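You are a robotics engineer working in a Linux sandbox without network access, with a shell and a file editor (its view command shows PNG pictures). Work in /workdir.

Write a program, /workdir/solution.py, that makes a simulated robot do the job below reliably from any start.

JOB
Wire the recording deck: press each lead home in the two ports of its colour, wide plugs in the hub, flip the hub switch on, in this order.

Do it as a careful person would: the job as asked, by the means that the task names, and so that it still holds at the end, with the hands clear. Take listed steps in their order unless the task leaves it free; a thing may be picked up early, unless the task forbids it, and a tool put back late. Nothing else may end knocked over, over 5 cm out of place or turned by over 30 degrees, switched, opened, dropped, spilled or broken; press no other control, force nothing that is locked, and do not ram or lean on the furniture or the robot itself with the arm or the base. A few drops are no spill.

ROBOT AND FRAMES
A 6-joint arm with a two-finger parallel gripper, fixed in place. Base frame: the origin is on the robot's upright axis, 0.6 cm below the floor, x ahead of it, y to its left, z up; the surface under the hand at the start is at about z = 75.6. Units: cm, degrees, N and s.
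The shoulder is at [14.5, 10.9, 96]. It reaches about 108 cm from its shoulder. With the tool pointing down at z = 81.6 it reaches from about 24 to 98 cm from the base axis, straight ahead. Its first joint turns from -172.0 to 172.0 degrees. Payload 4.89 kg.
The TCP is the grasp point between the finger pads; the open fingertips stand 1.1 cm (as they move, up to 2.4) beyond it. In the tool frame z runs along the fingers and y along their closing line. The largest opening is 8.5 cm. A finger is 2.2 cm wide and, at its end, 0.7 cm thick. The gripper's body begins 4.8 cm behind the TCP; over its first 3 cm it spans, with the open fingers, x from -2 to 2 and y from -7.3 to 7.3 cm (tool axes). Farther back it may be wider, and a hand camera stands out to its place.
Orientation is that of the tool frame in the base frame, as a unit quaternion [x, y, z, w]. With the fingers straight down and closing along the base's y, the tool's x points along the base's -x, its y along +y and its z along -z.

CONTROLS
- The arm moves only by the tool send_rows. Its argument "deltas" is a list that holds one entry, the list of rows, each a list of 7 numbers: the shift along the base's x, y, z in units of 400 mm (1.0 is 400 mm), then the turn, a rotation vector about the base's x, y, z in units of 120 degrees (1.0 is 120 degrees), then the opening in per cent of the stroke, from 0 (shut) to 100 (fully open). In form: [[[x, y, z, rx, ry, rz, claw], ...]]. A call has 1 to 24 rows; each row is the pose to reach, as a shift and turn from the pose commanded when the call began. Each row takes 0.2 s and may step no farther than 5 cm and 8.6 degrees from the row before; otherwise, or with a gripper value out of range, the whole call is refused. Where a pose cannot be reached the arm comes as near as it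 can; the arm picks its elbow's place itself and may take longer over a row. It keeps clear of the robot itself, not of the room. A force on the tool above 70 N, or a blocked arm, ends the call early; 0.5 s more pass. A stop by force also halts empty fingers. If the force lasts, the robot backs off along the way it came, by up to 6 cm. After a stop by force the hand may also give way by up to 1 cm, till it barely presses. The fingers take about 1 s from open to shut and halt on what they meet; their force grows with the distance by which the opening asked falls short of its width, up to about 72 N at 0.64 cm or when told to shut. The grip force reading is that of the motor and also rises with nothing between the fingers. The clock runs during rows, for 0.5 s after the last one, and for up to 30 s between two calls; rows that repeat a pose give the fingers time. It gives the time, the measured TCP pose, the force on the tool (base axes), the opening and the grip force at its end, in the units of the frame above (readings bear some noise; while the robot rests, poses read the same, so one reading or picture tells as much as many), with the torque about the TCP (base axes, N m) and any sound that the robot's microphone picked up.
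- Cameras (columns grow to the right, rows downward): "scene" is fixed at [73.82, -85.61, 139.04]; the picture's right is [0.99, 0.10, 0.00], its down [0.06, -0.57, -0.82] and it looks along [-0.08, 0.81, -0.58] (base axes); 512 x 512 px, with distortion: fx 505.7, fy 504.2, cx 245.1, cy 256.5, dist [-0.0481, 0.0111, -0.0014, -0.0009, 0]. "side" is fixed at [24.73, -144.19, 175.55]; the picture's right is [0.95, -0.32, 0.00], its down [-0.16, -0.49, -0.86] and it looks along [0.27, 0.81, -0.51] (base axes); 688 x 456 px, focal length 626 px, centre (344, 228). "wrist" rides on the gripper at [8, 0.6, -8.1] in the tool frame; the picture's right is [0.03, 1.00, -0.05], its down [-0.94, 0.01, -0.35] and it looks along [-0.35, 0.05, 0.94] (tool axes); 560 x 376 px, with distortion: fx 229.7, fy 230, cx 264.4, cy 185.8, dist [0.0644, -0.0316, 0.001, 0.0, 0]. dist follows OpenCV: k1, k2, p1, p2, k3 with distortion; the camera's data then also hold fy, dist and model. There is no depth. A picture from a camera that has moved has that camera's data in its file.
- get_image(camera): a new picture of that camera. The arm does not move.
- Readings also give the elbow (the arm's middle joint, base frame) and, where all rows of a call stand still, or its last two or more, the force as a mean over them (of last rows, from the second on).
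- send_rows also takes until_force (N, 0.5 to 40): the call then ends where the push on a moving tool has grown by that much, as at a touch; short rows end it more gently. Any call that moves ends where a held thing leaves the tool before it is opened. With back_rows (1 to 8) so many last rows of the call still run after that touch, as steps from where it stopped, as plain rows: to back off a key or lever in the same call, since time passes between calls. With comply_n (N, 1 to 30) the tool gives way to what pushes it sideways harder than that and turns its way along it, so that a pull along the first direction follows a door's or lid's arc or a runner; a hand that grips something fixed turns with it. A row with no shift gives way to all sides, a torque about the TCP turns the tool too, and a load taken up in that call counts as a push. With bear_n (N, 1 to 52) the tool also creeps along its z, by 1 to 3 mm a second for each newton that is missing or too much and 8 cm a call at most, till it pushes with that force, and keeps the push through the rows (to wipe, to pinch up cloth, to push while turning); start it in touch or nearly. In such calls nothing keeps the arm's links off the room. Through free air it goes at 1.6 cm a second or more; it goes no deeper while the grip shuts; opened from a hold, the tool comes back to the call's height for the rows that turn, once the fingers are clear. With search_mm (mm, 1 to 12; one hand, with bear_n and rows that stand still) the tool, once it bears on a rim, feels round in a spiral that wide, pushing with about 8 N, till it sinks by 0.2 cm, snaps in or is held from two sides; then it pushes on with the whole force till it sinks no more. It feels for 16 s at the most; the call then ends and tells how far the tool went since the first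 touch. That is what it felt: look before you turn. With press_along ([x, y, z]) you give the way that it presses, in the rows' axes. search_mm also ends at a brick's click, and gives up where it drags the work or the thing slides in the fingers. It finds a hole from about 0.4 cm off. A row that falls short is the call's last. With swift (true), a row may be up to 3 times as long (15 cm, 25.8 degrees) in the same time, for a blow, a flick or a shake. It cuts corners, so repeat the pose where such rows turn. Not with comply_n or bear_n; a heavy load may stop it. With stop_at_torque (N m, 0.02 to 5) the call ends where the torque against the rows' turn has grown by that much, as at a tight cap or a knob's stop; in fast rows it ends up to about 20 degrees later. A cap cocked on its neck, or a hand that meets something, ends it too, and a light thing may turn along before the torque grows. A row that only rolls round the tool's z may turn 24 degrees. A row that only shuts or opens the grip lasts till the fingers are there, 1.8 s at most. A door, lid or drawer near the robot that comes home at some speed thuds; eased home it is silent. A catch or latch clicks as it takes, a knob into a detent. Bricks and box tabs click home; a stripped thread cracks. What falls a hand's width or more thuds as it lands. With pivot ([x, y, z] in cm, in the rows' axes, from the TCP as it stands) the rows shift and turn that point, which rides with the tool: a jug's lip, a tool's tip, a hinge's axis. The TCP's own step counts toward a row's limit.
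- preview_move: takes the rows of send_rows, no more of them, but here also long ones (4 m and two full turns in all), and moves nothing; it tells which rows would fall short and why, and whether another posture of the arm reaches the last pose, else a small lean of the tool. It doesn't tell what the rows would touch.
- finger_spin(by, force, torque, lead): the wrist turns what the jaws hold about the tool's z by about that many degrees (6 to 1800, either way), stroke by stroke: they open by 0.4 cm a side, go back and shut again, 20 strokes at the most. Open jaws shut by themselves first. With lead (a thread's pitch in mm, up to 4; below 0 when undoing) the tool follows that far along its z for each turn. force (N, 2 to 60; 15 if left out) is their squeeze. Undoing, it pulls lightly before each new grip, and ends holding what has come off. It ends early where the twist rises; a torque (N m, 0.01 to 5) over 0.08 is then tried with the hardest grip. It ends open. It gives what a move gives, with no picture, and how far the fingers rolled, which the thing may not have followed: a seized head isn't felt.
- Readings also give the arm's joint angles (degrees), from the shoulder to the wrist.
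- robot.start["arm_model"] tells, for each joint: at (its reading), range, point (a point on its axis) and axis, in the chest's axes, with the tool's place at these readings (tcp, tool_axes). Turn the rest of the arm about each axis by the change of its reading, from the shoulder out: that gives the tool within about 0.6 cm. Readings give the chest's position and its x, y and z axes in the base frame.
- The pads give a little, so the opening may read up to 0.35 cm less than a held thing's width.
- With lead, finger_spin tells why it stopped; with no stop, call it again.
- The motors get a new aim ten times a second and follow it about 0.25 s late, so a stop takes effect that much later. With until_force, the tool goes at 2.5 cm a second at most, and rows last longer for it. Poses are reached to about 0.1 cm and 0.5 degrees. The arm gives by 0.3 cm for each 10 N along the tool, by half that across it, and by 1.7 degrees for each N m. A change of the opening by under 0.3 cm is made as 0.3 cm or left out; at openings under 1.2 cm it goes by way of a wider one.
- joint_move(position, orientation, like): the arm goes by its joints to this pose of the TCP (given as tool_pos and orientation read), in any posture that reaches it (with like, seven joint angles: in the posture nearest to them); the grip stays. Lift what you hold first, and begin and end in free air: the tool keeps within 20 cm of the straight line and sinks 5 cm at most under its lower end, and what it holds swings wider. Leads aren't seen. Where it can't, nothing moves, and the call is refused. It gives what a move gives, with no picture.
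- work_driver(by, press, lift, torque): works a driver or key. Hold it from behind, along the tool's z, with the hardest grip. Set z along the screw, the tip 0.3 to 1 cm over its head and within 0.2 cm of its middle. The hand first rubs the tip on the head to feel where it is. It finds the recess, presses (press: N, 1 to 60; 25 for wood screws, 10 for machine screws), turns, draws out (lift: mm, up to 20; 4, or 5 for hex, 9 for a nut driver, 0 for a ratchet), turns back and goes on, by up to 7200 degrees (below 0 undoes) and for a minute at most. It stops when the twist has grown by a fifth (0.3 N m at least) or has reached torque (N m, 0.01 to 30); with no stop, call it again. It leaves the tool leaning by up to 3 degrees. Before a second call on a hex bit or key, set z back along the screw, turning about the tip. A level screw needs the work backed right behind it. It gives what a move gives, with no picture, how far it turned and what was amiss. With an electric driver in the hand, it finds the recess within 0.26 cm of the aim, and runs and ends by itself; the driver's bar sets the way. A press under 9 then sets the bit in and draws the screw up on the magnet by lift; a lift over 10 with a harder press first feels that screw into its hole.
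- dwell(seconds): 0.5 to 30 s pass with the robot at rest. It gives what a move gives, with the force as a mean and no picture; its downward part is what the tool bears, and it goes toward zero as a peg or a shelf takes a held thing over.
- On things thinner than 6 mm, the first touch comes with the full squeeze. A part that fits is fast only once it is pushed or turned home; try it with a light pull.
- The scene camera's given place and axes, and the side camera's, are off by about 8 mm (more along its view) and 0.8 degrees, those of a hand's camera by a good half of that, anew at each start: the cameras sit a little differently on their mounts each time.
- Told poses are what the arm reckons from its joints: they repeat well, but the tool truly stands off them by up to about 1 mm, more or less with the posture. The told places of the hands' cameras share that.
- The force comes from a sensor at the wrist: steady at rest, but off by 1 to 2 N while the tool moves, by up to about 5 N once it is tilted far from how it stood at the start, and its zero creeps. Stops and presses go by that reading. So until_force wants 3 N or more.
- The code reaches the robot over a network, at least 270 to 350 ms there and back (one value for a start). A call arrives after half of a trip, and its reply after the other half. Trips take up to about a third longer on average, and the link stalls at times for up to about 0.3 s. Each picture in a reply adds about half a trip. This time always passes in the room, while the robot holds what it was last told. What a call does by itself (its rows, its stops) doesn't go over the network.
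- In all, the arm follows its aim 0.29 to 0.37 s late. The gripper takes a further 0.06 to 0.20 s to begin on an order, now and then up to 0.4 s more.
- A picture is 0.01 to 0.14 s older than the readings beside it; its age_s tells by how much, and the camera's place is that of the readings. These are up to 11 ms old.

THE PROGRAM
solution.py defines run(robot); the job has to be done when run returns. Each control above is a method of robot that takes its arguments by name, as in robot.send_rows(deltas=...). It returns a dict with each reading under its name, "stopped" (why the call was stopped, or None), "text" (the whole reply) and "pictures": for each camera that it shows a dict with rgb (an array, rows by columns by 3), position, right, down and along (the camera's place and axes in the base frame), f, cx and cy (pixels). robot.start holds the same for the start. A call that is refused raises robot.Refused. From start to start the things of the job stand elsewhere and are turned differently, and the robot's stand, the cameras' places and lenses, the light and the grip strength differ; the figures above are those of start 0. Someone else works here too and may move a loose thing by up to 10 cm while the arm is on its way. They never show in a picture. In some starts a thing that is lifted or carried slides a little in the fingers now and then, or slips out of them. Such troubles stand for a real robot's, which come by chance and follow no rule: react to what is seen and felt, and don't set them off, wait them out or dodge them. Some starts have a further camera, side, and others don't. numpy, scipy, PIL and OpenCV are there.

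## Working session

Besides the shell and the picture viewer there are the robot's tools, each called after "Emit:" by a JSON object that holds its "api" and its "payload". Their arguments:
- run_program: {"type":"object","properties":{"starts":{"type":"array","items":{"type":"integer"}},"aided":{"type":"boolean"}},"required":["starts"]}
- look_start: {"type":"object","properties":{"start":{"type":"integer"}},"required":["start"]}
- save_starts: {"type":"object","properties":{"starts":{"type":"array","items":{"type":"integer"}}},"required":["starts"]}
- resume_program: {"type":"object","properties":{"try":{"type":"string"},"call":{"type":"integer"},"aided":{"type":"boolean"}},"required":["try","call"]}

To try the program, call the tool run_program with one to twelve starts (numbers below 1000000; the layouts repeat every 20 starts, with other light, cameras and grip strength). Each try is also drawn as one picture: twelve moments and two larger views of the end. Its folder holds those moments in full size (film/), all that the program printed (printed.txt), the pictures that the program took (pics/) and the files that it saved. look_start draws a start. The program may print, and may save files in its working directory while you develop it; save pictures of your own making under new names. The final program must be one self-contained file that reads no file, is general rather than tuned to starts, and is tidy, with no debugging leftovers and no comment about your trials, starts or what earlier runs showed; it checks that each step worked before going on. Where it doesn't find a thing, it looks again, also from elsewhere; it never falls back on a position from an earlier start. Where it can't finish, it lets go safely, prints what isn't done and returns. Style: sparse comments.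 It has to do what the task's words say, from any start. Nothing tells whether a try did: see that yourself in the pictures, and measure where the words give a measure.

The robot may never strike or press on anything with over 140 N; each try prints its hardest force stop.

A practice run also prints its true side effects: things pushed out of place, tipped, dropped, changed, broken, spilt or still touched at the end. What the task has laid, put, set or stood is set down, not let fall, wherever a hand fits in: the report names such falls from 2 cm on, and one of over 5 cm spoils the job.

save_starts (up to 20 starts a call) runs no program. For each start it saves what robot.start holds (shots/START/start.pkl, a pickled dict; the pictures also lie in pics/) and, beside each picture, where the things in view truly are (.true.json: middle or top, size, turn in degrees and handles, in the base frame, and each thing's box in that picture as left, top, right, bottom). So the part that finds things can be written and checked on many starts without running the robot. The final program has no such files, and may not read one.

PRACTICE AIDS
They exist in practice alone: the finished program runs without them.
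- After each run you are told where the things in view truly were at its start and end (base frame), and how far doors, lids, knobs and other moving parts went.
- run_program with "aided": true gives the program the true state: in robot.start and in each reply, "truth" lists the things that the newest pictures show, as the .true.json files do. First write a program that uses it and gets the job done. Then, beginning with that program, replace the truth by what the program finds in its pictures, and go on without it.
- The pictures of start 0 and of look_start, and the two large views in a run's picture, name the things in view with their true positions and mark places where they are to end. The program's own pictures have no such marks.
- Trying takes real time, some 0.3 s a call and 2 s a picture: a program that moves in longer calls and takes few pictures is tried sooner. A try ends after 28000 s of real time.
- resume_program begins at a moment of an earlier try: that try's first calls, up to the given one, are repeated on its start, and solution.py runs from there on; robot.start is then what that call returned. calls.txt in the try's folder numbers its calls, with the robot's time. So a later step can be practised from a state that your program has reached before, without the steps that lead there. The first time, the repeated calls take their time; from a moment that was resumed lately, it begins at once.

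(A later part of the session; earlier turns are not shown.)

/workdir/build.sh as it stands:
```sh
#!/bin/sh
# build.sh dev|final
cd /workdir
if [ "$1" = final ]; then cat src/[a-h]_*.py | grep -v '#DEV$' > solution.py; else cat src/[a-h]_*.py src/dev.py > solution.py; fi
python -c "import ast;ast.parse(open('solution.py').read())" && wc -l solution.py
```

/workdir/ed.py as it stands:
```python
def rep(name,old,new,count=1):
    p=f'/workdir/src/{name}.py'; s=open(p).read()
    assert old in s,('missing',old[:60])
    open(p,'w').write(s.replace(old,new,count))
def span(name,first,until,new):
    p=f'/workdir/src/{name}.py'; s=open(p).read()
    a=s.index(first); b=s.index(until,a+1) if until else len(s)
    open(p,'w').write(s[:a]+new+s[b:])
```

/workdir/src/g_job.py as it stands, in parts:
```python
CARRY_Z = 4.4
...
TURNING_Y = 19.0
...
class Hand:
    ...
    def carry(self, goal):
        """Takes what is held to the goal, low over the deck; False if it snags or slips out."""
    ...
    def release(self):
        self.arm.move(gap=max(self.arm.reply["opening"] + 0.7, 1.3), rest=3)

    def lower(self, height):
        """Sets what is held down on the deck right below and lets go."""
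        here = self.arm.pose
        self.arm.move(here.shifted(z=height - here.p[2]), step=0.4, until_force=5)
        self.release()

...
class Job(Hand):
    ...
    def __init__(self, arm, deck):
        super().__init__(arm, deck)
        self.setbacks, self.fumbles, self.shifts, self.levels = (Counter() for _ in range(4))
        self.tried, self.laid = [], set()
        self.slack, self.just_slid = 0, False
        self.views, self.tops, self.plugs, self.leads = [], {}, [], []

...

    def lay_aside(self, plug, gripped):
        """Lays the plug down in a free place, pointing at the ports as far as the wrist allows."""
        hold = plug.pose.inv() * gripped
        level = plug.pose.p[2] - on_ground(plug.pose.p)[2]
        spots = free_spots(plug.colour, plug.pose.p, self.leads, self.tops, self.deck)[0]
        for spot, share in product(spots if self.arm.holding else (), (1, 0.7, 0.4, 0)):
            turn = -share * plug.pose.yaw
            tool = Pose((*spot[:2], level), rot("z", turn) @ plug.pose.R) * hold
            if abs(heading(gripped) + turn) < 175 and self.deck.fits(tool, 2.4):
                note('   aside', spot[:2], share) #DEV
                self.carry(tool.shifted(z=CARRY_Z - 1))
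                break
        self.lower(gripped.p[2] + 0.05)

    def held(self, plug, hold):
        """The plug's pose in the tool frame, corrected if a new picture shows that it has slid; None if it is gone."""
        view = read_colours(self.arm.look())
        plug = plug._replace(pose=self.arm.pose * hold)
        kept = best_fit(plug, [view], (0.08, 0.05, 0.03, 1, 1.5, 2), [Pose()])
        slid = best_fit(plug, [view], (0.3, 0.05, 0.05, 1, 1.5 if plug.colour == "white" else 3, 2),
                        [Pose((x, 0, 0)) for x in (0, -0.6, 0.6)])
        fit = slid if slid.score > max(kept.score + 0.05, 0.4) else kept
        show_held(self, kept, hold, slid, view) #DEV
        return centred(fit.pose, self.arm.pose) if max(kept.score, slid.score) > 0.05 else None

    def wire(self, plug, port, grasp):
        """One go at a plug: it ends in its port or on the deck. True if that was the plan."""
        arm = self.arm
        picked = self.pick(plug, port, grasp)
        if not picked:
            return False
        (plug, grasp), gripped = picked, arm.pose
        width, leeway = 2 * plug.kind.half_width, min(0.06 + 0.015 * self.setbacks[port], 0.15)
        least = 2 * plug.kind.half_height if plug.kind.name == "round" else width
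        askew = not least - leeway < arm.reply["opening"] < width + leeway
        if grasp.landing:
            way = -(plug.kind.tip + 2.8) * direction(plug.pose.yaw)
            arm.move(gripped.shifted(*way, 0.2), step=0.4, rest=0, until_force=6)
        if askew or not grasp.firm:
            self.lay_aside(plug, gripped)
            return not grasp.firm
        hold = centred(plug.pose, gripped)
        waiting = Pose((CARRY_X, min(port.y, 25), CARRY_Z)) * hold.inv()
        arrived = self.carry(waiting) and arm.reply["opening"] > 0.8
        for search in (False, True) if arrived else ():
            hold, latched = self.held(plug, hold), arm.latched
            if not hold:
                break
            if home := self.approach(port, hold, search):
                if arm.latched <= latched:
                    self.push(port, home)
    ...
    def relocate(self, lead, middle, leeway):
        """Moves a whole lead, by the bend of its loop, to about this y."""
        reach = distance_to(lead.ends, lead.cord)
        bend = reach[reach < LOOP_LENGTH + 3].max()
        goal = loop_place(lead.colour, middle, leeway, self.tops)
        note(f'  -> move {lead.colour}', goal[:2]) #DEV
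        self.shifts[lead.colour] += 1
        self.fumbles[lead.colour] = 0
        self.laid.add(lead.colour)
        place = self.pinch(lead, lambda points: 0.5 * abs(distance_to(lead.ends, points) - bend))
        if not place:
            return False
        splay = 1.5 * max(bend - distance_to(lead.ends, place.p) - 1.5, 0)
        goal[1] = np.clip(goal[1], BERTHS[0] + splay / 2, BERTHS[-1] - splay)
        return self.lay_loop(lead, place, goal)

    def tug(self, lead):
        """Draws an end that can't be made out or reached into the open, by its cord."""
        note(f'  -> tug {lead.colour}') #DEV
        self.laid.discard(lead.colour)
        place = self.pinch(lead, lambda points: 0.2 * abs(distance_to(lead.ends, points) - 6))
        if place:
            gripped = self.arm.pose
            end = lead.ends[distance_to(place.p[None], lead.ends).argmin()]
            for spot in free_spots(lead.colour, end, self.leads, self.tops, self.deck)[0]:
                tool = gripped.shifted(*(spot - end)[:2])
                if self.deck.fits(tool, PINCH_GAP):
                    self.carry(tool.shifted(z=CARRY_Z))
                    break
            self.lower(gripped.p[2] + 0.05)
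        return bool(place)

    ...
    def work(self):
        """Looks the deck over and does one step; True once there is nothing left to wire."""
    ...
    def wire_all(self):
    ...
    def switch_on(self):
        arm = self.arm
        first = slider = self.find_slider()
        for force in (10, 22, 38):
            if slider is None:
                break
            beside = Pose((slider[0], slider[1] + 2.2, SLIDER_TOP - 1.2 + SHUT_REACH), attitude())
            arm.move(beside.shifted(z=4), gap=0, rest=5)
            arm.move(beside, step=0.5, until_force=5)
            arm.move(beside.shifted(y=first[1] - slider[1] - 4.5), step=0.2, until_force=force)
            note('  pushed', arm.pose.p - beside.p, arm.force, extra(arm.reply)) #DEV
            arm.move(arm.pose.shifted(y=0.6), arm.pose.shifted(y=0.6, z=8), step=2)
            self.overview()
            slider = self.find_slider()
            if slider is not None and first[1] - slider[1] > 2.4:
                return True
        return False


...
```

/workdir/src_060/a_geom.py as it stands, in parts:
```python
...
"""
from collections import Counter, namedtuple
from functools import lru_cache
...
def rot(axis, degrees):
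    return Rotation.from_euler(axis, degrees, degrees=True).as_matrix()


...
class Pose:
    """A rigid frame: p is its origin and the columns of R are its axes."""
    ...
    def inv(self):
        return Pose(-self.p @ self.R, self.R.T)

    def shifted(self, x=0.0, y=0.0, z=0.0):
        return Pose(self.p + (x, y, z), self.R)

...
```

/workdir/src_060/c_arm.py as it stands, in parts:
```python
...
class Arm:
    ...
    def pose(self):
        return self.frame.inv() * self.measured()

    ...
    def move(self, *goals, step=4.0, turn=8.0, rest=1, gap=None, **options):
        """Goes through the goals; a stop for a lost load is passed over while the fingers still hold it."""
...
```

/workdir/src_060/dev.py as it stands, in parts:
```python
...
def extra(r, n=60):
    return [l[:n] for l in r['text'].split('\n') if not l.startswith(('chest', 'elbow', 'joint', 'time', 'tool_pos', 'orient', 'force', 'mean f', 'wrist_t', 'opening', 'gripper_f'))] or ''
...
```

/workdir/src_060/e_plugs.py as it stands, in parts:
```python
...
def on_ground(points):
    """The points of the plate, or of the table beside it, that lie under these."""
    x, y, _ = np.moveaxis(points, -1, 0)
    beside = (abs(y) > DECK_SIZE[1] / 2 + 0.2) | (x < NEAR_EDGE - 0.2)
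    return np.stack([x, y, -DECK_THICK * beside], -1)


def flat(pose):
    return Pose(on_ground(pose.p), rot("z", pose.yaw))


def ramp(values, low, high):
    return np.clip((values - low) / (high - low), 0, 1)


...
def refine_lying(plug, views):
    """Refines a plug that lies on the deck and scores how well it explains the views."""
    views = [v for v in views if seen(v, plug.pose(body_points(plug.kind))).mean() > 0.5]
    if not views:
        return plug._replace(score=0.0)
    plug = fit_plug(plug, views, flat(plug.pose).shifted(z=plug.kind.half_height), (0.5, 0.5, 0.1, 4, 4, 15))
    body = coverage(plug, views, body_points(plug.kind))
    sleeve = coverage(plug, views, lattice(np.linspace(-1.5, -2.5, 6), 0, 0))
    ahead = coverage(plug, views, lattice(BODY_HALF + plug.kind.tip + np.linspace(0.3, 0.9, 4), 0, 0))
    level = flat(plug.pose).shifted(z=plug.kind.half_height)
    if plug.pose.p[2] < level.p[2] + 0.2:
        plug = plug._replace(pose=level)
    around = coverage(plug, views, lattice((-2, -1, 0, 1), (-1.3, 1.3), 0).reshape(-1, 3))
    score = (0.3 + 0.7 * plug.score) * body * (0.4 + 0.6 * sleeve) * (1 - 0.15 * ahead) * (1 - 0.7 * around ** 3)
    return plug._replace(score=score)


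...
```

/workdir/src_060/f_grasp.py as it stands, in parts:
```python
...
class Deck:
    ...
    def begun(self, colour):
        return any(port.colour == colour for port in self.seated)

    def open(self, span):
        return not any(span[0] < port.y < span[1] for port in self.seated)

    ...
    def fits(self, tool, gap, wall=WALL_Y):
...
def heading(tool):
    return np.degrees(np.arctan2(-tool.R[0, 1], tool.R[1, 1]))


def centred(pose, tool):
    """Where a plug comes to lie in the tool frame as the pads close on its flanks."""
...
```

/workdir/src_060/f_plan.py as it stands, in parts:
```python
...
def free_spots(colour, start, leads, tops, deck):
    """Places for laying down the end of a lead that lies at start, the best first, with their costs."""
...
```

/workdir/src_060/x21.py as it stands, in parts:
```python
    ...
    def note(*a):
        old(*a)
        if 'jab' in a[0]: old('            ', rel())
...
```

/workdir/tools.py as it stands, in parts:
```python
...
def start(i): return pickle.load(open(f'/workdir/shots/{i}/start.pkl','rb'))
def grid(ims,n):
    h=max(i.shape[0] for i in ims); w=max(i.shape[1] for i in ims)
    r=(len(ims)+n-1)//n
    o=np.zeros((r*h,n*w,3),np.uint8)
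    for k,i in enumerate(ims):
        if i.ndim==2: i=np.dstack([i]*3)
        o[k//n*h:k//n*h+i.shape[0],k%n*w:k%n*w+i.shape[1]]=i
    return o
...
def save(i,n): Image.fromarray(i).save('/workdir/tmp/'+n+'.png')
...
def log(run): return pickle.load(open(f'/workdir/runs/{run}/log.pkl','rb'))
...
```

```bash
cd /workdir && python - <<'E'
from ed import *
rep('e_plugs','(0.5, 0.5, 0.1, 4, 4, 15)','(0.5, 0.5, 0.1, 4, 6, 15)')
rep('e_plugs','''    if plug.pose.p[2] < level.p[2] + 0.2:
''','''    pitched = abs(plug.pose.R[2, 0]) > 0.04
    if plug.pose.p[2] < level.p[2] + (0.06 if pitched else 0.2):
''')
rep('a_geom','Counter, namedtuple','Counter, deque, namedtuple')
rep('g_job','''        self.setbacks, self.fumbles, self.shifts, self.levels = (Counter() for _ in range(4))
        self.tried, self.laid = [], set()
''','''        self.setbacks, self.fumbles, self.twists, self.shifts, self.levels = (Counter() for _ in range(5))
        self.tried, self.laid = deque(maxlen=6), set()
''')
span('g_job','    def lay_aside(','    def held(','''    def spots_for(self, colour, start):
        """Free places for the end of a lead, the best first; a twisted cord unwinds beyond the seated plug."""
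        spots, costs = free_spots(colour, start, self.leads, self.tops, self.deck)
        for mate in (port for port in self.deck.seated if port.colour == colour and self.twists[colour] > 1):
            costs = costs + 0.6 * abs(spots[:, 1] - mate.y - np.copysign(5.5, mate.y - start[1]))
        return spots[costs.argsort()]

    def lay_aside(self, plug, gripped, on_edge=False):
        """Lays the plug down in a free place, pointing at the ports as far as the wrist allows.

        One that stands on its edge is tipped over, the way that it was carried."""
        arm, hold = self.arm, plug.pose.inv() * gripped
        level = plug.pose.p[2] - on_ground(plug.pose.p)[2]
        for spot, share in product(self.spots_for(plug.colour, plug.pose.p) if arm.holding else (), (1, 0.7, 0.4, 0)):
            turn = -share * plug.pose.yaw
            place = Pose((*spot[:2], level), rot("z", turn) @ plug.pose.R)
            if abs(heading(gripped) + turn) < 175 and self.deck.fits(place * hold, 2.4):
                tipped = place.shifted(z=1.2) * Pose(R=rot("x", np.copysign(50, plug.pose.p[1] - spot[1]))) * hold
                note('   aside', spot[:2], share) #DEV
                if self.carry(place.shifted(z=CARRY_Z - 1) * hold) and on_edge and self.deck.fits(tipped, 2.4):
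                    arm.move(tipped.shifted(z=1.5), tipped, step=0.4, turn=5, until_force=7)
                    note('   rolled', arm.pose.p - tipped.p, arm.force, extra(arm.reply)) #DEV
                    self.release()
                    arm.move(arm.pose * Pose((0, 0, -3)), place.shifted(z=7) * hold, step=0.7, rest=0)
                    return
                break
        self.lower(gripped.p[2] + 0.05)

''')
rep('g_job','''            self.lay_aside(plug, gripped)
            return not grasp.firm
''','''            on_edge = askew and grasp.on_body and plug.kind.name != "round" and arm.reply["opening"] > 0.8
            self.twists[plug.colour] += on_edge
            self.lay_aside(plug, gripped, on_edge and self.twists[plug.colour] > 1)
            return not grasp.firm or (on_edge and self.deck.begun(plug.colour))
''')
rep('g_job','''            for spot in free_spots(lead.colour, end, self.leads, self.tops, self.deck)[0]:
''','''            self.twists[lead.colour] += 0.5 * self.deck.begun(lead.colour)
            for spot in self.spots_for(lead.colour, end):
''')
rep('g_job','''        self.fumbles[lead.colour] = 0
''','''        self.fumbles[lead.colour] = self.twists[lead.colour] = 0
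''')
rep('g_job','first[1] - slider[1] > 2.4','first[1] - slider[1] > 1.8')
E
cat > src/x23.py <<'E'
def experiment(job):
    job.twists['yellow'] = 1
    job.wire_all()
E
python mkres.py x23 3 060_start66:418; python - <<'E'
from tools import *
L=log('060_start71')
for i in range(729,736): print(i,L[i][0],L[i][2].get('tool_pos'),L[i][2].get('stopped'),[l for l in L[i][2]['text'].split('\n') if 'short' in l or 'reach' in l])
E
```

```text
1996 solution.py
729 get_image None None []
730 send_rows [92.87, 2.45, 91.44] None ['out of reach, approached as far as the arm can: row 4 (row 4: joint 3 at its end (1 is at the shoulder); short by 4.8 cm and 3.0 degrees)']
731 get_image None None []
732 send_rows [92.32, 7.38, 91.56] None ['out of reach, approached as far as the arm can: row 2 (row 2: joint 3 at its end (1 is at the shoulder); short by 3.0 cm and 1.0 degrees)']
733 get_image None None []
734 send_rows [91.52, 15.29, 89.32] None []
735 send_rows [91.5, 15.27, 85.34] None []
```

Emit:
{"api": "resume_program", "payload": {"try": "060_start66", "call": 417}}

```text
start 66: the program ran to its end; ended at 1136 s after 106 calls; force stops 0; side effects: none; picture: runs/061_start66/film.png
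truly, at the start (base frame, cm): red lead middle [58.8, 16.9, 76.8]; wide red plug middle [68.0, 24.8, 77.0], turned -28.0 degrees; narrow red plug middle [65.1, 22.5, 76.9], turned -36.0 degrees; yellow lead middle [51.5, 46.9, 76.9]; wide yellow plug middle [61.3, 53.1, 76.9], turned -50.0 degrees; narrow yellow plug middle [58.9, 53.0, 76.9], turned -41.0 degrees; green lead middle [55.7, 1.2, 76.7]; wide green plug middle [66.9, 1.8, 76.9], turned -96.0 degrees; narrow green plug middle [65.5, -2.0, 76.9], turned -112.0 degrees; white lead middle [53.3, 34.0, 76.7]; wide white plug middle [62.5, 35.2, 76.9], turned -126.0 degrees; narrow white plug middle [64.9, 31.2, 76.9], turned -96.0 degrees; orange lead middle [56.1, 9.3, 76.8]; round orange plug middle [64.9, 13.4, 77.0], turned -92.0 degrees; round orange plug middle [69.0, 7.1, 77.0], turned -98.0 degrees; blue lead middle [52.4, 41.9, 76.7]
truly, at the end (base frame, cm): red lead middle [58.5, 12.7, 76.8]; wide red plug middle [67.3, 20.1, 77.0], turned -45.0 degrees; narrow red plug middle [65.0, 19.7, 76.9], turned -28.0 degrees; yellow lead middle [56.5, 23.2, 78.2]; wide yellow plug middle [67.5, 28.0, 78.8], turned -80.0 degrees; narrow yellow plug middle [62.2, 24.9, 77.5], turned 112.0 degrees; green lead middle [55.8, 33.8, 77.5]; wide green plug middle [67.0, 31.3, 78.8], turned 99.0 degrees; narrow green plug middle [65.9, 37.3, 78.8], turned 99.0 degrees; white lead middle [54.8, -0.4, 76.8]; wide white plug middle [64.6, 5.2, 76.9], turned -94.0 degrees; narrow white plug middle [66.1, -2.3, 76.9], turned -80.0 degrees; orange lead middle [58.1, -3.5, 76.8]; round orange plug middle [67.7, 1.8, 77.0], turned -78.0 degrees; round orange plug middle [70.3, -5.2, 77.0], turned -90.0 degrees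; blue lead middle [56.2, -4.5, 76.7]
```

```bash
cd /workdir; grep -v "shift" runs/061_start66/notes.txt | cut -c1-150; python - <<'E'
from tools import *
import glob
r=[np.array(Image.open(f))[:,200:] for f in sorted(glob.glob('runs/061_start66/d*_round.jpg'))]
g=[np.array(Image.open(f)) for f in sorted(glob.glob('runs/061_start66/d*_grasp.jpg'))]
save(np.vstack([grid(r,2),grid(g,4)]),'a')
E
```

```text
frame [69.6  25.28 76.51] 9.7 [ 7.72  0.22 -7.69] b-27.18 o-20.50 w-14.49 w-8.50 o-5.10 b-1.70 r1.69 y5.10 g8.50 g14.50 y21.00 r27.51
round 0 call 14 t 928 seated 3 latched 3 slid 0.0 0.0 room 0.0
  -> slide deck 4.0 [0. 0. 0.] [-0.  -1.6  0. ]
   shut 6.6 85.3 
   drawn [-0.14 -0.41 -0.08] [-0.4  34.01  0.66] 6.6 
   drawn [-0.05 -1.78 -0.19] [-4.47 30.06 -1.25] 6.6 
   drawn [-0.18 -2.01 -0.2 ] [-9.06 18.34 -3.96] 6.6 
round 1 call 37 t 974 seated 3 latched 3 slid -0.7 -0.1 room 2.0
  plan 3.3 B[-30,-21]2 O[-29,-20]2 R[-13,-1]2 W[-25,-16]2 Y[10,23]1
   narrow [-6.82 21.79  0.45] 43 score 0.67 grasp 0.0 cost 0.0
  -> narrow yellow to 21.0
   close [ 0.16  0.   -0.  ] 0 0.46
   grasp cost 0.04 firm True body True gap 2.34 [-0.45 -0.    0.22] skew -0 lean 8 z 0.45 
   landed [-0.04 -0.02 -0.05] 
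   shut 0.91 85.2 
   aside [-8.75  0.  ] 1
   carried [ 0.48  1.97 -0.4 ] 0.91 
   rolled [ 0.   -0.03  0.01] [0.98 0.45 0.1 ] 
round 2 call 63 t 1035 seated 3 latched 3 slid -0.7 -0.1 room 2.0
  plan 3.3 B[-30,-21]2 O[-29,-20]2 R[-13,-1]2 W[-25,-16]2 Y[-1,5]1
   narrow [-7.1   2.63  0.94] -34 score 0.54 grasp 2.2 cost 3.1
  -> narrow yellow to 21.0
   close [ 0.11  0.03 -0.  ] 8 0.57
   grasp cost 2.27 firm False body True gap 2.24 [ 0.3  -0.05  0.22] skew 0 lean 8 z 0.93 
   landed [0.   0.03 0.01] 
   shut 0.88 85.7 
   aside [-5.75 10.5 ] 1
   carried [ 0.1   1.37 -0.6 ] 0.88 
round 3 call 90 t 1088 seated 3 latched 3 slid -0.7 -0.1 room 2.0
  plan 3.3 B[-30,-21]2 O[-29,-20]2 R[-13,-1]2 W[-25,-16]2 Y[4,11]1
   narrow [-5.52 10.54  0.79] 0 score 0.58 grasp 1.5 cost 1.6
  -> narrow yellow to 21.0
   close [ 0.02 -0.22  0.  ] -5 0.37
   grasp cost 1.10 firm True body True gap 2.34 PART [ 0.  -0.   1.3] [-0.45 -0.    0.22] skew 0 lean 8 z 0.76 
   landed [ 0.03 -0.    0.04] 
   landed [0.04 0.01 0.06] 
   shut 0.91 85.7 
   aside [-8.75  0.  ] 1
   carried [ 0.09  1.85 -0.11] 0.88 
   rolled [0.07 0.05 0.01] [0.52 0.73 0.6 ] 
```

View /workdir/tmp/a.png

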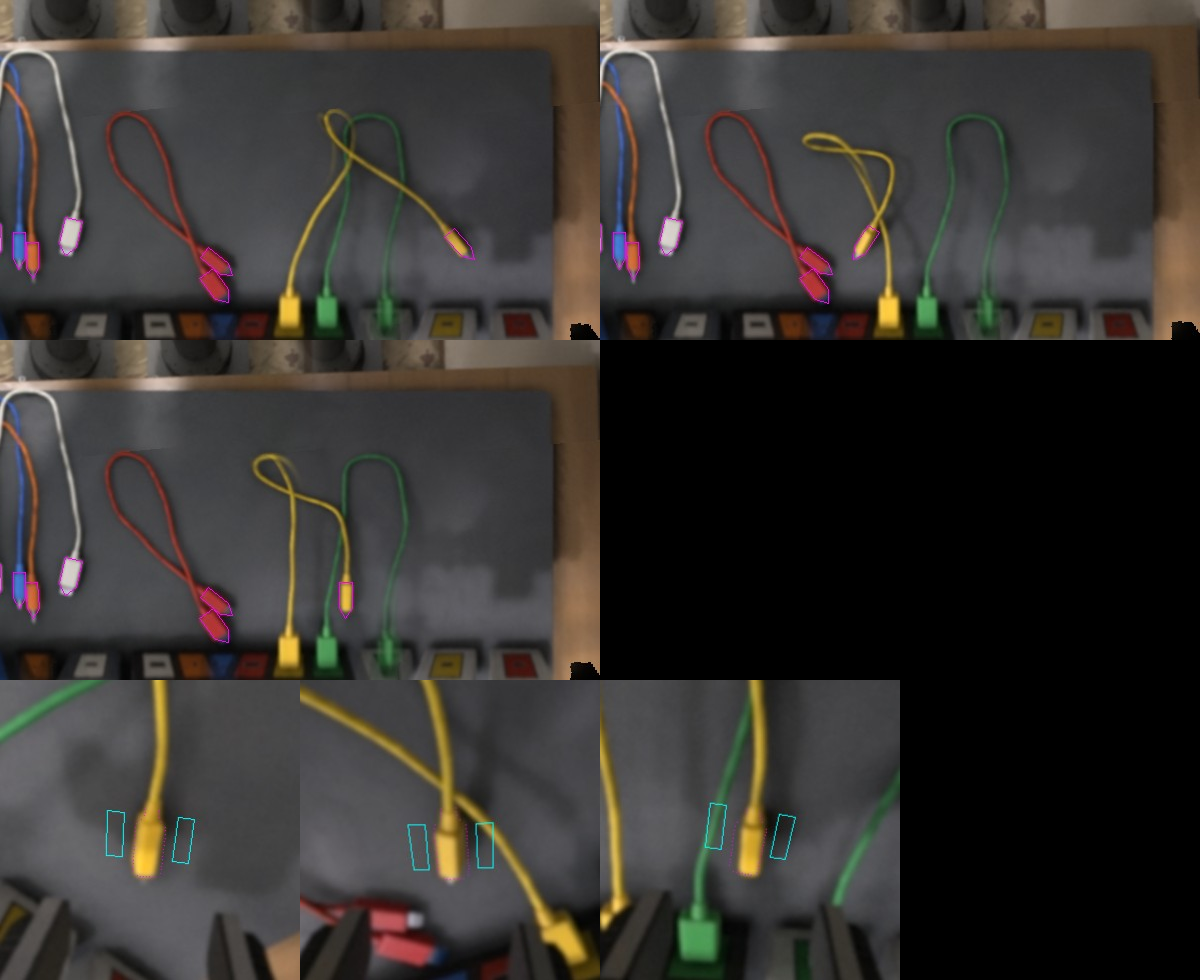

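```bash
cd /workdir && python - <<'E'
from ed import *
span('g_job','    def spots_for(','    def held(','''    def lay_aside(self, plug, gripped):
        """Lays the plug down in a free place, pointing at the ports as far as the wrist allows."""
        hold = plug.pose.inv() * gripped
        level = plug.pose.p[2] - on_ground(plug.pose.p)[2]
        spots = free_spots(plug.colour, plug.pose.p, self.leads, self.tops, self.deck)[0]
        for spot, share in product(spots if self.arm.holding else (), (1, 0.7, 0.4, 0)):
            turn = -share * plug.pose.yaw
            tool = Pose((*spot[:2], level), rot("z", turn) @ plug.pose.R) * hold
            if abs(heading(gripped) + turn) < 175 and self.deck.fits(tool, 2.4):
                note('   aside', spot[:2], share) #DEV
                self.carry(tool.shifted(z=CARRY_Z - 1))
                break
        self.lower(gripped.p[2] + 0.05)

    def unwind(self, plug, gripped):
        """Opens the loop that keeps the held plug on its edge by drawing it far past its mate, and tips it over."""
        arm, hold = self.arm, flat(plug.pose).inv() * gripped
        mate = next(port for port in self.deck.seated if port.colour == plug.colour)
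        side = np.copysign(1, mate.y - plug.pose.p[1])
        far_y = np.clip(mate.y + 30 * side, -34, TURNING_Y)
        outward, tilt = rot("z", 40 * side), rot("x", -50 * side)
        spots, costs = free_spots(plug.colour, np.array([-10, far_y, 0]), self.leads, self.tops, self.deck)
        for spot in spots[np.argsort(costs + 3 * ramp(side * (spots[:, 1] - mate.y), 12, 0))]:
            upright, tipped = Pose(spot + (0, 0, 6), outward) * hold, Pose(spot + (0, 0, 1.3), outward @ tilt) * hold
            if self.deck.fits(upright, 2.4) and self.deck.fits(tipped, 2.4):
                break
        note('   unwind', far_y, spot) #DEV
        self.carry(Pose((-12, far_y, 6), outward) * hold)
        self.carry(upright)
        arm.move(tipped.shifted(z=1.5), tipped, step=0.4, turn=5, until_force=7)
        note('   rolled', arm.pose.p - tipped.p, arm.force, extra(arm.reply)) #DEV
        self.release()
        arm.move(arm.pose * Pose((0, 0, -4)), upright, step=0.7, rest=0)

''')
span('g_job','''            on_edge = askew and''','''        hold = centred(plug.pose, gripped)
        waiting''','''            on_edge = askew and grasp.on_body and plug.kind.name != "round" and arm.reply["opening"] > 0.8
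            twisted = on_edge and self.deck.begun(plug.colour)
            self.twists[plug.colour] += twisted
            if twisted and self.twists[plug.colour] > 1:
                self.unwind(plug, gripped)
            else:
                self.lay_aside(plug, gripped)
            return twisted or not grasp.firm
''')
rep('g_job','''            self.twists[lead.colour] += 0.5 * self.deck.begun(lead.colour)
            for spot in self.spots_for(lead.colour, end):
''','''            for spot in free_spots(lead.colour, end, self.leads, self.tops, self.deck)[0]:
''')
rep('g_job','''        self.fumbles[lead.colour] = self.twists[lead.colour] = 0
''','''        self.fumbles[lead.colour] = 0
''')
E
cat > src/x23.py <<'E'
def experiment(job):
    job.twists['yellow'] = 1; job.slack = 1.2
    for k in range(4):
        job.work()
        if len(job.deck.seated) > 3: break
E
python mkres.py x23 3 060_start66:418
```

```text
2005 solution.py
```

Emit:
{"api": "resume_program", "payload": {"try": "060_start66", "call": 417}}

```text
start 66: the program ran to its end; ended at 1171 s after 103 calls; force stops 1, the hardest at 105 N; side effects: the hand isn't clear of rd yellow b; picture: runs/062_start66/film.png
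truly, at the start (base frame, cm): red lead middle [58.8, 16.9, 76.8]; wide red plug middle [68.0, 24.8, 77.0], turned -28.0 degrees; narrow red plug middle [65.1, 22.5, 76.9], turned -36.0 degrees; yellow lead middle [51.5, 46.9, 76.9]; wide yellow plug middle [61.3, 53.1, 76.9], turned -50.0 degrees; narrow yellow plug middle [58.9, 53.0, 76.9], turned -41.0 degrees; green lead middle [55.7, 1.2, 76.7]; wide green plug middle [66.9, 1.8, 76.9], turned -96.0 degrees; narrow green plug middle [65.5, -2.0, 76.9], turned -112.0 degrees; white lead middle [53.3, 34.0, 76.7]; wide white plug middle [62.5, 35.2, 76.9], turned -126.0 degrees; narrow white plug middle [64.9, 31.2, 76.9], turned -96.0 degrees; orange lead middle [56.1, 9.3, 76.8]; round orange plug middle [64.9, 13.4, 77.0], turned -92.0 degrees; round orange plug middle [69.0, 7.1, 77.0], turned -98.0 degrees; blue lead middle [52.4, 41.9, 76.7]
truly, at the end (base frame, cm): red lead middle [58.3, 14.8, 76.8]; wide red plug middle [67.5, 21.7, 77.0], turned -47.0 degrees; narrow red plug middle [65.1, 21.3, 76.9], turned -30.0 degrees; yellow lead middle [57.0, 37.1, 78.4]; wide yellow plug middle [67.5, 30.0, 78.8], turned -81.0 degrees; narrow yellow plug middle [64.7, 45.6, 78.8], turned -80.0 degrees; green lead middle [55.7, 35.9, 77.8]; wide green plug middle [66.9, 33.3, 78.8], turned 100.0 degrees; narrow green plug middle [65.8, 39.2, 78.8], turned 100.0 degrees; white lead middle [55.1, 1.1, 76.8]; wide white plug middle [64.9, 6.9, 76.9], turned -95.0 degrees; narrow white plug middle [66.4, -0.7, 76.9], turned -76.0 degrees; orange lead middle [58.4, -2.0, 76.8]; round orange plug middle [68.0, 3.4, 77.0], turned -82.0 degrees; round orange plug middle [70.6, -3.7, 77.0], turned -87.0 degrees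; blue lead middle [56.5, -2.9, 76.7]
```

```bash
cd /workdir; cat > v1.py <<'E'
from tools import *
import glob,sys
r=[np.array(Image.open(f))[:,100:700] for f in sorted(glob.glob(f'runs/{sys.argv[1]}/d*_round.jpg'))]
g=[np.array(Image.open(f)) for f in sorted(glob.glob(f'runs/{sys.argv[1]}/d*_grasp.jpg'))]
save(np.vstack([grid(r,2),grid(g,4)]),'a')
E
grep -v "shift\|plan" runs/062_start66/notes.txt | cut -c1-150; python v1.py 062_start66
```

```text
frame [69.6  25.28 76.51] 9.7 [ 7.72  0.22 -7.69] b-27.18 o-20.50 w-14.49 w-8.50 o-5.10 b-1.70 r1.69 y5.10 g8.50 g14.50 y21.00 r27.51
round 0 call 14 t 928 seated 3 latched 3 slid 0.0 0.0 room 0.0
   narrow [-6.92 22.01  0.65] 43 score 0.66 grasp 0.0 cost 0.0
  -> narrow yellow to 21.0
   close [-0.04  0.05 -0.  ] 0 0.48
   grasp cost 0.01 firm True body True gap 2.34 [-0.45  0.    0.22] skew -0 lean 8 z 0.65 
   landed [ 0.07 -0.02  0.03] 
   shut 0.88 85.5 
   unwind -24.89705596289458 [ -8.  -13.5   0. ]
   carried [ 0.57  2.28 -0.33] 0.91 
   carried [ 0.21  1.72 -0.03] 0.91 
   rolled [ 0.08 -0.02  0.03] [ 0.71 -0.02  0.2 ] 
round 1 call 45 t 1010 seated 3 latched 3 slid 0.0 0.0 room 0.0
   seat green 14.5 [-0.21 -0.03 -0.01] 0.61 [0.99 0.99 0.99]
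   narrow [ -8.22 -13.87   0.45] -1 score 0.87 grasp 0.0 cost 0.4
  -> narrow yellow to 21.0
   close [ 0.   -0.05  0.01] -1 0.8
   grasp cost 0.05 firm True body True gap 2.34 [-0.45 -0.    0.22] skew 0 lean 8 z 0.46 
   landed [-0.07 -0.    0.05] 
   shut 1.4 86.1 
   unwind 19.0 [-5.75 11.25  0.  ]
   carried [ 0.34  1.43 -0.45] 1.35 
   carried [ 0.07  1.65 -0.46] 1.35 
   rolled [ 0.01 -0.06 -0.04] [0.79 1.08 0.1 ] 
round 2 call 75 t 1086 seated 3 latched 3 slid 0.0 -0.0 room 0.0
   narrow [-11.04  16.35   0.71] -3 score 0.76 grasp 0.8 cost 0.9
  -> narrow yellow to 21.0
   close [-0.11  0.   -0.  ] 2 0.55
   grasp cost 0.99 firm True body True gap 2.34 PART [-0.  -1.5  1.3] [-0.15  0.    0.22] skew 0 lean 8 z 0.72 
   landed [ 0.   -0.06 -0.  ] 
   landed [ 0.03 -0.08 -0.04] 
   shut 1.27 85.6 
   carried [ 0.17  0.94 -0.2 ] 1.27 
   held [-0.02  0.01 -0.01] pitch 1.9 score 0.64 kept 0.61 
      -0.65 [-0.75 -0.    0.05] [-3.61  1.34  0.48] 1.27 
      -0.35 [-0.64 -0.02  0.06] [-9.19  1.23  1.31] 1.27 
   pulled [-1.81 -0.03  0.  ] [0.71 1.07 0.03] 
   held [ 0.03  0.01 -0.  ] pitch 0.6 score 0.64 kept 0.64 
   search [-0.5   0.03  0.02] [-7.44 -0.41  0.8 ] 1.33 ['the tool went since the first touch: [0.19, 0.02, 0.01]']
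      -0.40 [-0.5  -0.08 -0.02] [-11.12   4.1    2.04] 1.33 
      jab -0.72 [-0.12 -0.11 -0.05] [-2.09  1.98  2.8 ] ['heard: snap', 'stops so far: 1, the hardest at 105 N', 'stopped in row 3: the force on the t
```

View /workdir/tmp/a.png

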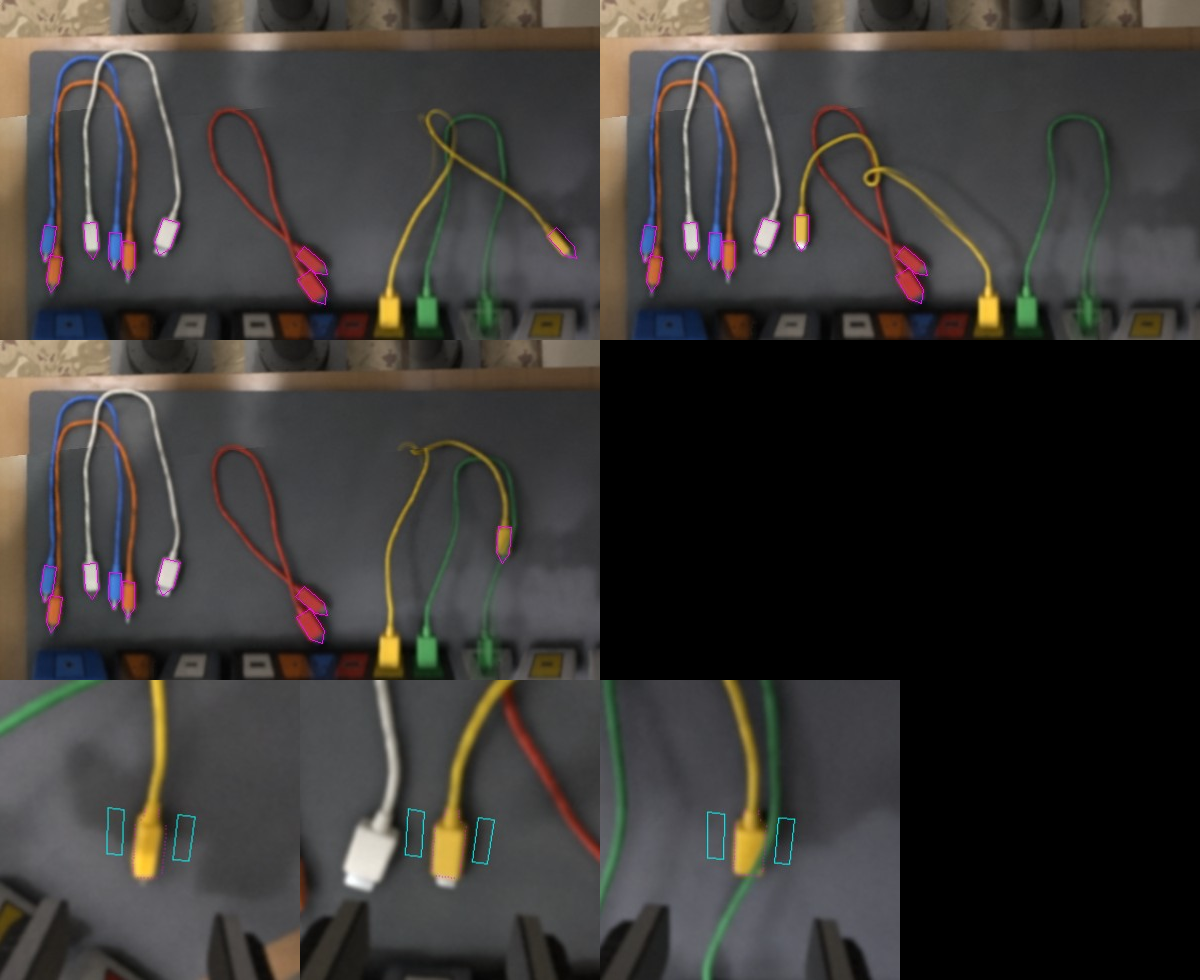

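```bash
cd /workdir && python - <<'E'
import glob,re,numpy as np
for d in sorted(glob.glob('runs/05[79]*')+glob.glob('runs/060*')):
    t=open(d+'/notes.txt').read()
    F=[np.linalg.norm(np.array(f.split(),float)[:2]) for f in re.findall(r'drawn \[.*?\] \[(.*?)\]',t)[:3]]
    o=[]
    for r in re.split(r'\nround ',t)[1:]:
        if r.count(' jab ')>1:
            m=re.search(r'-> (\w+) (\w+) (?:to )?(\S+)',r); j=re.search(r'jab \S+ \[\s*(\S+).*?\] \[\s*(\S+)',r)
            o.append(f"{m[1][0]}{m[2][0].upper()}{float(m[3]):.0f}:{r.count(' jab ')}{'+' if 'snap' in r else '-'}({float(j[1]):.1f},{-float(j[2]):.0f})")
    print(d[-2:],np.round(F),re.search(r'shut \S+ (\S+)',t)[1],' '.join(o)[:230])
E
python - <<'E'
import sys; sys.path.insert(0,'/workdir')
from tools import *
L=log('062_start66')
for n,k,r in L[-5:-1]: print(np.round(np.array(k['deltas'][0])[:,:3]*40,2).tolist(),r['text'].split('chest axes')[-1][-330:],r['tool_pos'],r['force'],r['time'])
E
```

```text
48 [34. 29. 22.] 55.0 rB-27:2+(-0.1,14)
49 [8. 8. 5.] 50.4 nW-14:2+(0.3,-1) wW-8:2+(0.4,-1) wG8:2+(0.4,-2) nY21:2+(0.4,1) rO-20:3-(0.5,-2) rO-20:3-(0.5,-1) aO-20:3-(0.8,-1) aO-20:2+(0.7,-1) rB-2:3-(0.4,3) rB-2:2+(0.4,-1) rB-27:3-(0.5,-2) rB-27:3-(0.4,1) rB-27:2+(0.5,-2) nR28:3-(0.5,-3) aR
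50 [22. 18. 11.] 29.0 nR28:2+(0.2,9) rO-20:3-(0.3,3) aO-20:3-(0.0,11) rB-27:2+(0.1,9)
51 [6. 5. 4.] 55.7 nG14:3+(0.4,1) wY5:2+(0.4,0) nY21:2+(0.5,-1) nR28:3+(0.3,1) wR2:2+(0.3,2) wW-8:2+(0.4,-1) nW-14:2+(0.5,-1) rO-20:2+(0.3,-1) rB-27:2-(0.4,0) rB-27:3-(0.4,0) rB-27:2+(0.4,-1)
52 [29.  5. 25.] 83.5 rO-20:3-(-0.0,12)
53 [23. 20. 14.] 64.9 
54 [15. 14. 11.] 59.3 rO-20:3-(0.4,1)
55 [20. 19. 17.] 45.1 rO-20:3-(0.2,4) rB-27:2+(0.2,3) nR28:3+(0.2,4)
56 [13. 19. 20.] 31.1 
57 [22. 27. 27.] 86.2 rO-20:3+(0.1,7)
58 [31. 31. 27.] 34.9 
59 [24. 23. 20.] 22.6 nR28:2+(0.3,5)
60 [11. 12.  9.] 28.7 
61 [21. 16. 12.] 62.8 
62 [19. 19. 20.] 36.4 
63 [17. 15. 10.] 66.8 rO-20:3-(0.4,-0)
64 [9. 9. 8.] 51.9 wY5:2+(0.4,-1) wR2:2+(0.3,2) rO-20:3+(0.4,0) rB-27:3+(0.4,0) rB-2:2+(0.5,-1)
65 [37. 45. 42.] 31.3 rO-20:2+(-0.5,25)
66 [25. 30. 21.] 85.8 
67 [22. 22. 20.] 88.9 nR28:2+(0.1,11) rO-20:3-(0.1,8)
68 [27. 24. 18.] 46.9 
69 [9. 8. 4.] 77.5 nY21:2+(0.4,-2)
70 [14. 14. 23.] 87.8 rO-20:3-(-0.7,37)
71 [15. 15. 12.] 90.9 
[[0.1, 0.02, -0.0], [0.1, 0.02, -0.0], [0.1, 0.02, -0.0]] : [[1.0, 0.0, 0.0003], [0.0, 1.0, 0.0], [-0.0003, 0.0, 1.0]] [63.53, 45.49, 80.73] [-11.7, 2.3, 2.2] 1164.5
[[-0.42, -0.07, 0.0], [-0.42, -0.07, 0.0], [-0.42, -0.07, 0.0]] : [[1.0, 0.0, 0.0], [0.0, 1.0, -0.0001], [0.0, 0.0001, 1.0]] [63.48, 45.48, 80.65] [0.2, 6.4, -0.5] 1166.1
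[[3.25, 0.56, -0.0], [1.68, 0.29, -0.0], [2.07, 0.36, -0.0], [2.07, 0.36, -0.0]] : [[1.0, -0.0001, 0.0001], [0.0001, 1.0, 0.0], [-0.0001, 0.0, 1.0]]
heard: snap
stops so far: 1, the hardest at 105 N
stopped in row 3: the force on the tool passed its limit at 105 N (the readings are from after the stop); the commanded pose is now the measured one [63.91, 45.53, 80.7] [-2.4, 1.6, 2.8] 1167.5
[[0.0, 0.0, 0.0], [0.0, 0.0, 0.0]] : [[1.0, 0.0, 0.0001], [0.0, 1.0, 0.0001], [-0.0001, -0.0001, 1.0]]
stops so far: 1, the hardest at 105 N [63.91, 45.54, 80.7] [-4.0, 0.8, 3.2] 1168.9
```

```bash
cd /workdir && ls && ls src && wc -l src/* && cat build.sh && cat ed.py && cat lint.py
```

```text
build.sh
e1.py
e2.py
e3.py
e4.py
e5.py
e6.py
e7.py
ed.py
hd.py
hs.py
lint.py
lv.py
mkres.py
pf.py
pics
pn.py
pu.py
rd.sh
recal.py
rp.py
runs
shots
sm.py
solution.py
src
src_015
src_018
src_026
src_031
src_038
src_045
src_049
src_057
src_059
src_060
start0
t1.py
t10.py
t11.py
t12.py
t13.py
t14.py
t15.py
t16.py
t17.py
t18.py
t19.py
t2.py
t20.py
t21.py
t22.py
t23.py
t24.py
t25.py
t26.py
t27.py
t3.py
t4.py
t5.py
t6.py
t7.py
t8.py
t9.py
th.py
tmp
tools.py
tq.py
tr.py
v1.py
wj.py
a_geom.py
b_deck.py
c_arm.py
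d_ports.py
dev.py
e_plugs.py
f_grasp.py
f_plan.py
g_job.py
x1.py
x10.py
x11.py
x12.py
x13.py
x14.py
x15.py
x16.py
x17.py
x18.py
x19.py
x2.py
x20.py
x21.py
x22.py
x23.py
x3.py
x4.py
x5.py
x6.py
x7.py
x8.py
x9.py
   104 src/a_geom.py
    51 src/b_deck.py
    94 src/c_arm.py
   212 src/d_ports.py
    95 src/dev.py
   350 src/e_plugs.py
   310 src/f_grasp.py
    94 src/f_plan.py
   695 src/g_job.py
    47 src/x1.py
    39 src/x10.py
     9 src/x11.py
    27 src/x12.py
    29 src/x13.py
    36 src/x14.py
    40 src/x15.py
    17 src/x16.py
    59 src/x17.py
    49 src/x18.py
    61 src/x19.py
    22 src/x2.py
     9 src/x20.py
    52 src/x21.py
    40 src/x22.py
     5 src/x23.py
    34 src/x3.py
    29 src/x4.py
    22 src/x5.py
     6 src/x6.py
    35 src/x7.py
    26 src/x8.py
    44 src/x9.py
  2742 total
#!/bin/sh
# build.sh dev|final
cd /workdir
if [ "$1" = final ]; then cat src/[a-h]_*.py | grep -v '#DEV$' > solution.py; else cat src/[a-h]_*.py src/dev.py > solution.py; fi
python -c "import ast;ast.parse(open('solution.py').read())" && wc -l solution.py
def rep(name,old,new,count=1):
    p=f'/workdir/src/{name}.py'; s=open(p).read()
    assert old in s,('missing',old[:60])
    open(p,'w').write(s.replace(old,new,count))
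def span(name,first,until,new):
    p=f'/workdir/src/{name}.py'; s=open(p).read()
    a=s.index(first); b=s.index(until,a+1) if until else len(s)
    open(p,'w').write(s[:a]+new+s[b:])
import ast,builtins,sys,re
s=open('solution.py').read(); t=ast.parse(s)
defs=set(dir(builtins)); used=[]; attrs=set(); attr_used=[]
for n in ast.walk(t):
    if isinstance(n,(ast.FunctionDef,ast.ClassDef)): defs.add(n.name); attrs.add(n.name)
    elif isinstance(n,ast.arg): defs.add(n.arg)
    elif isinstance(n,ast.alias): defs.add((n.asname or n.name).split('.')[0])
    elif isinstance(n,ast.ExceptHandler) and n.name: defs.add(n.name)
    elif isinstance(n,ast.Name): (used.append(n.id) if isinstance(n.ctx,ast.Load) else defs.add(n.id))
    elif isinstance(n,ast.Attribute):
        if isinstance(n.ctx,ast.Store): attrs.add(n.attr)
        elif ast.unparse(n.value).split('.')[-1] in('self','arm','deck','job'): attr_used.append(n.attr)
print('undefined',set(used)-defs, set(attr_used)-attrs)
print('unused',[d for d in (defs|attrs)-set(dir(builtins)) if len(re.findall(r'\b'+d+r'\b',s))<2])
print('long',[i+1 for i,l in enumerate(s.split('\n')) if len(l)>125])
```

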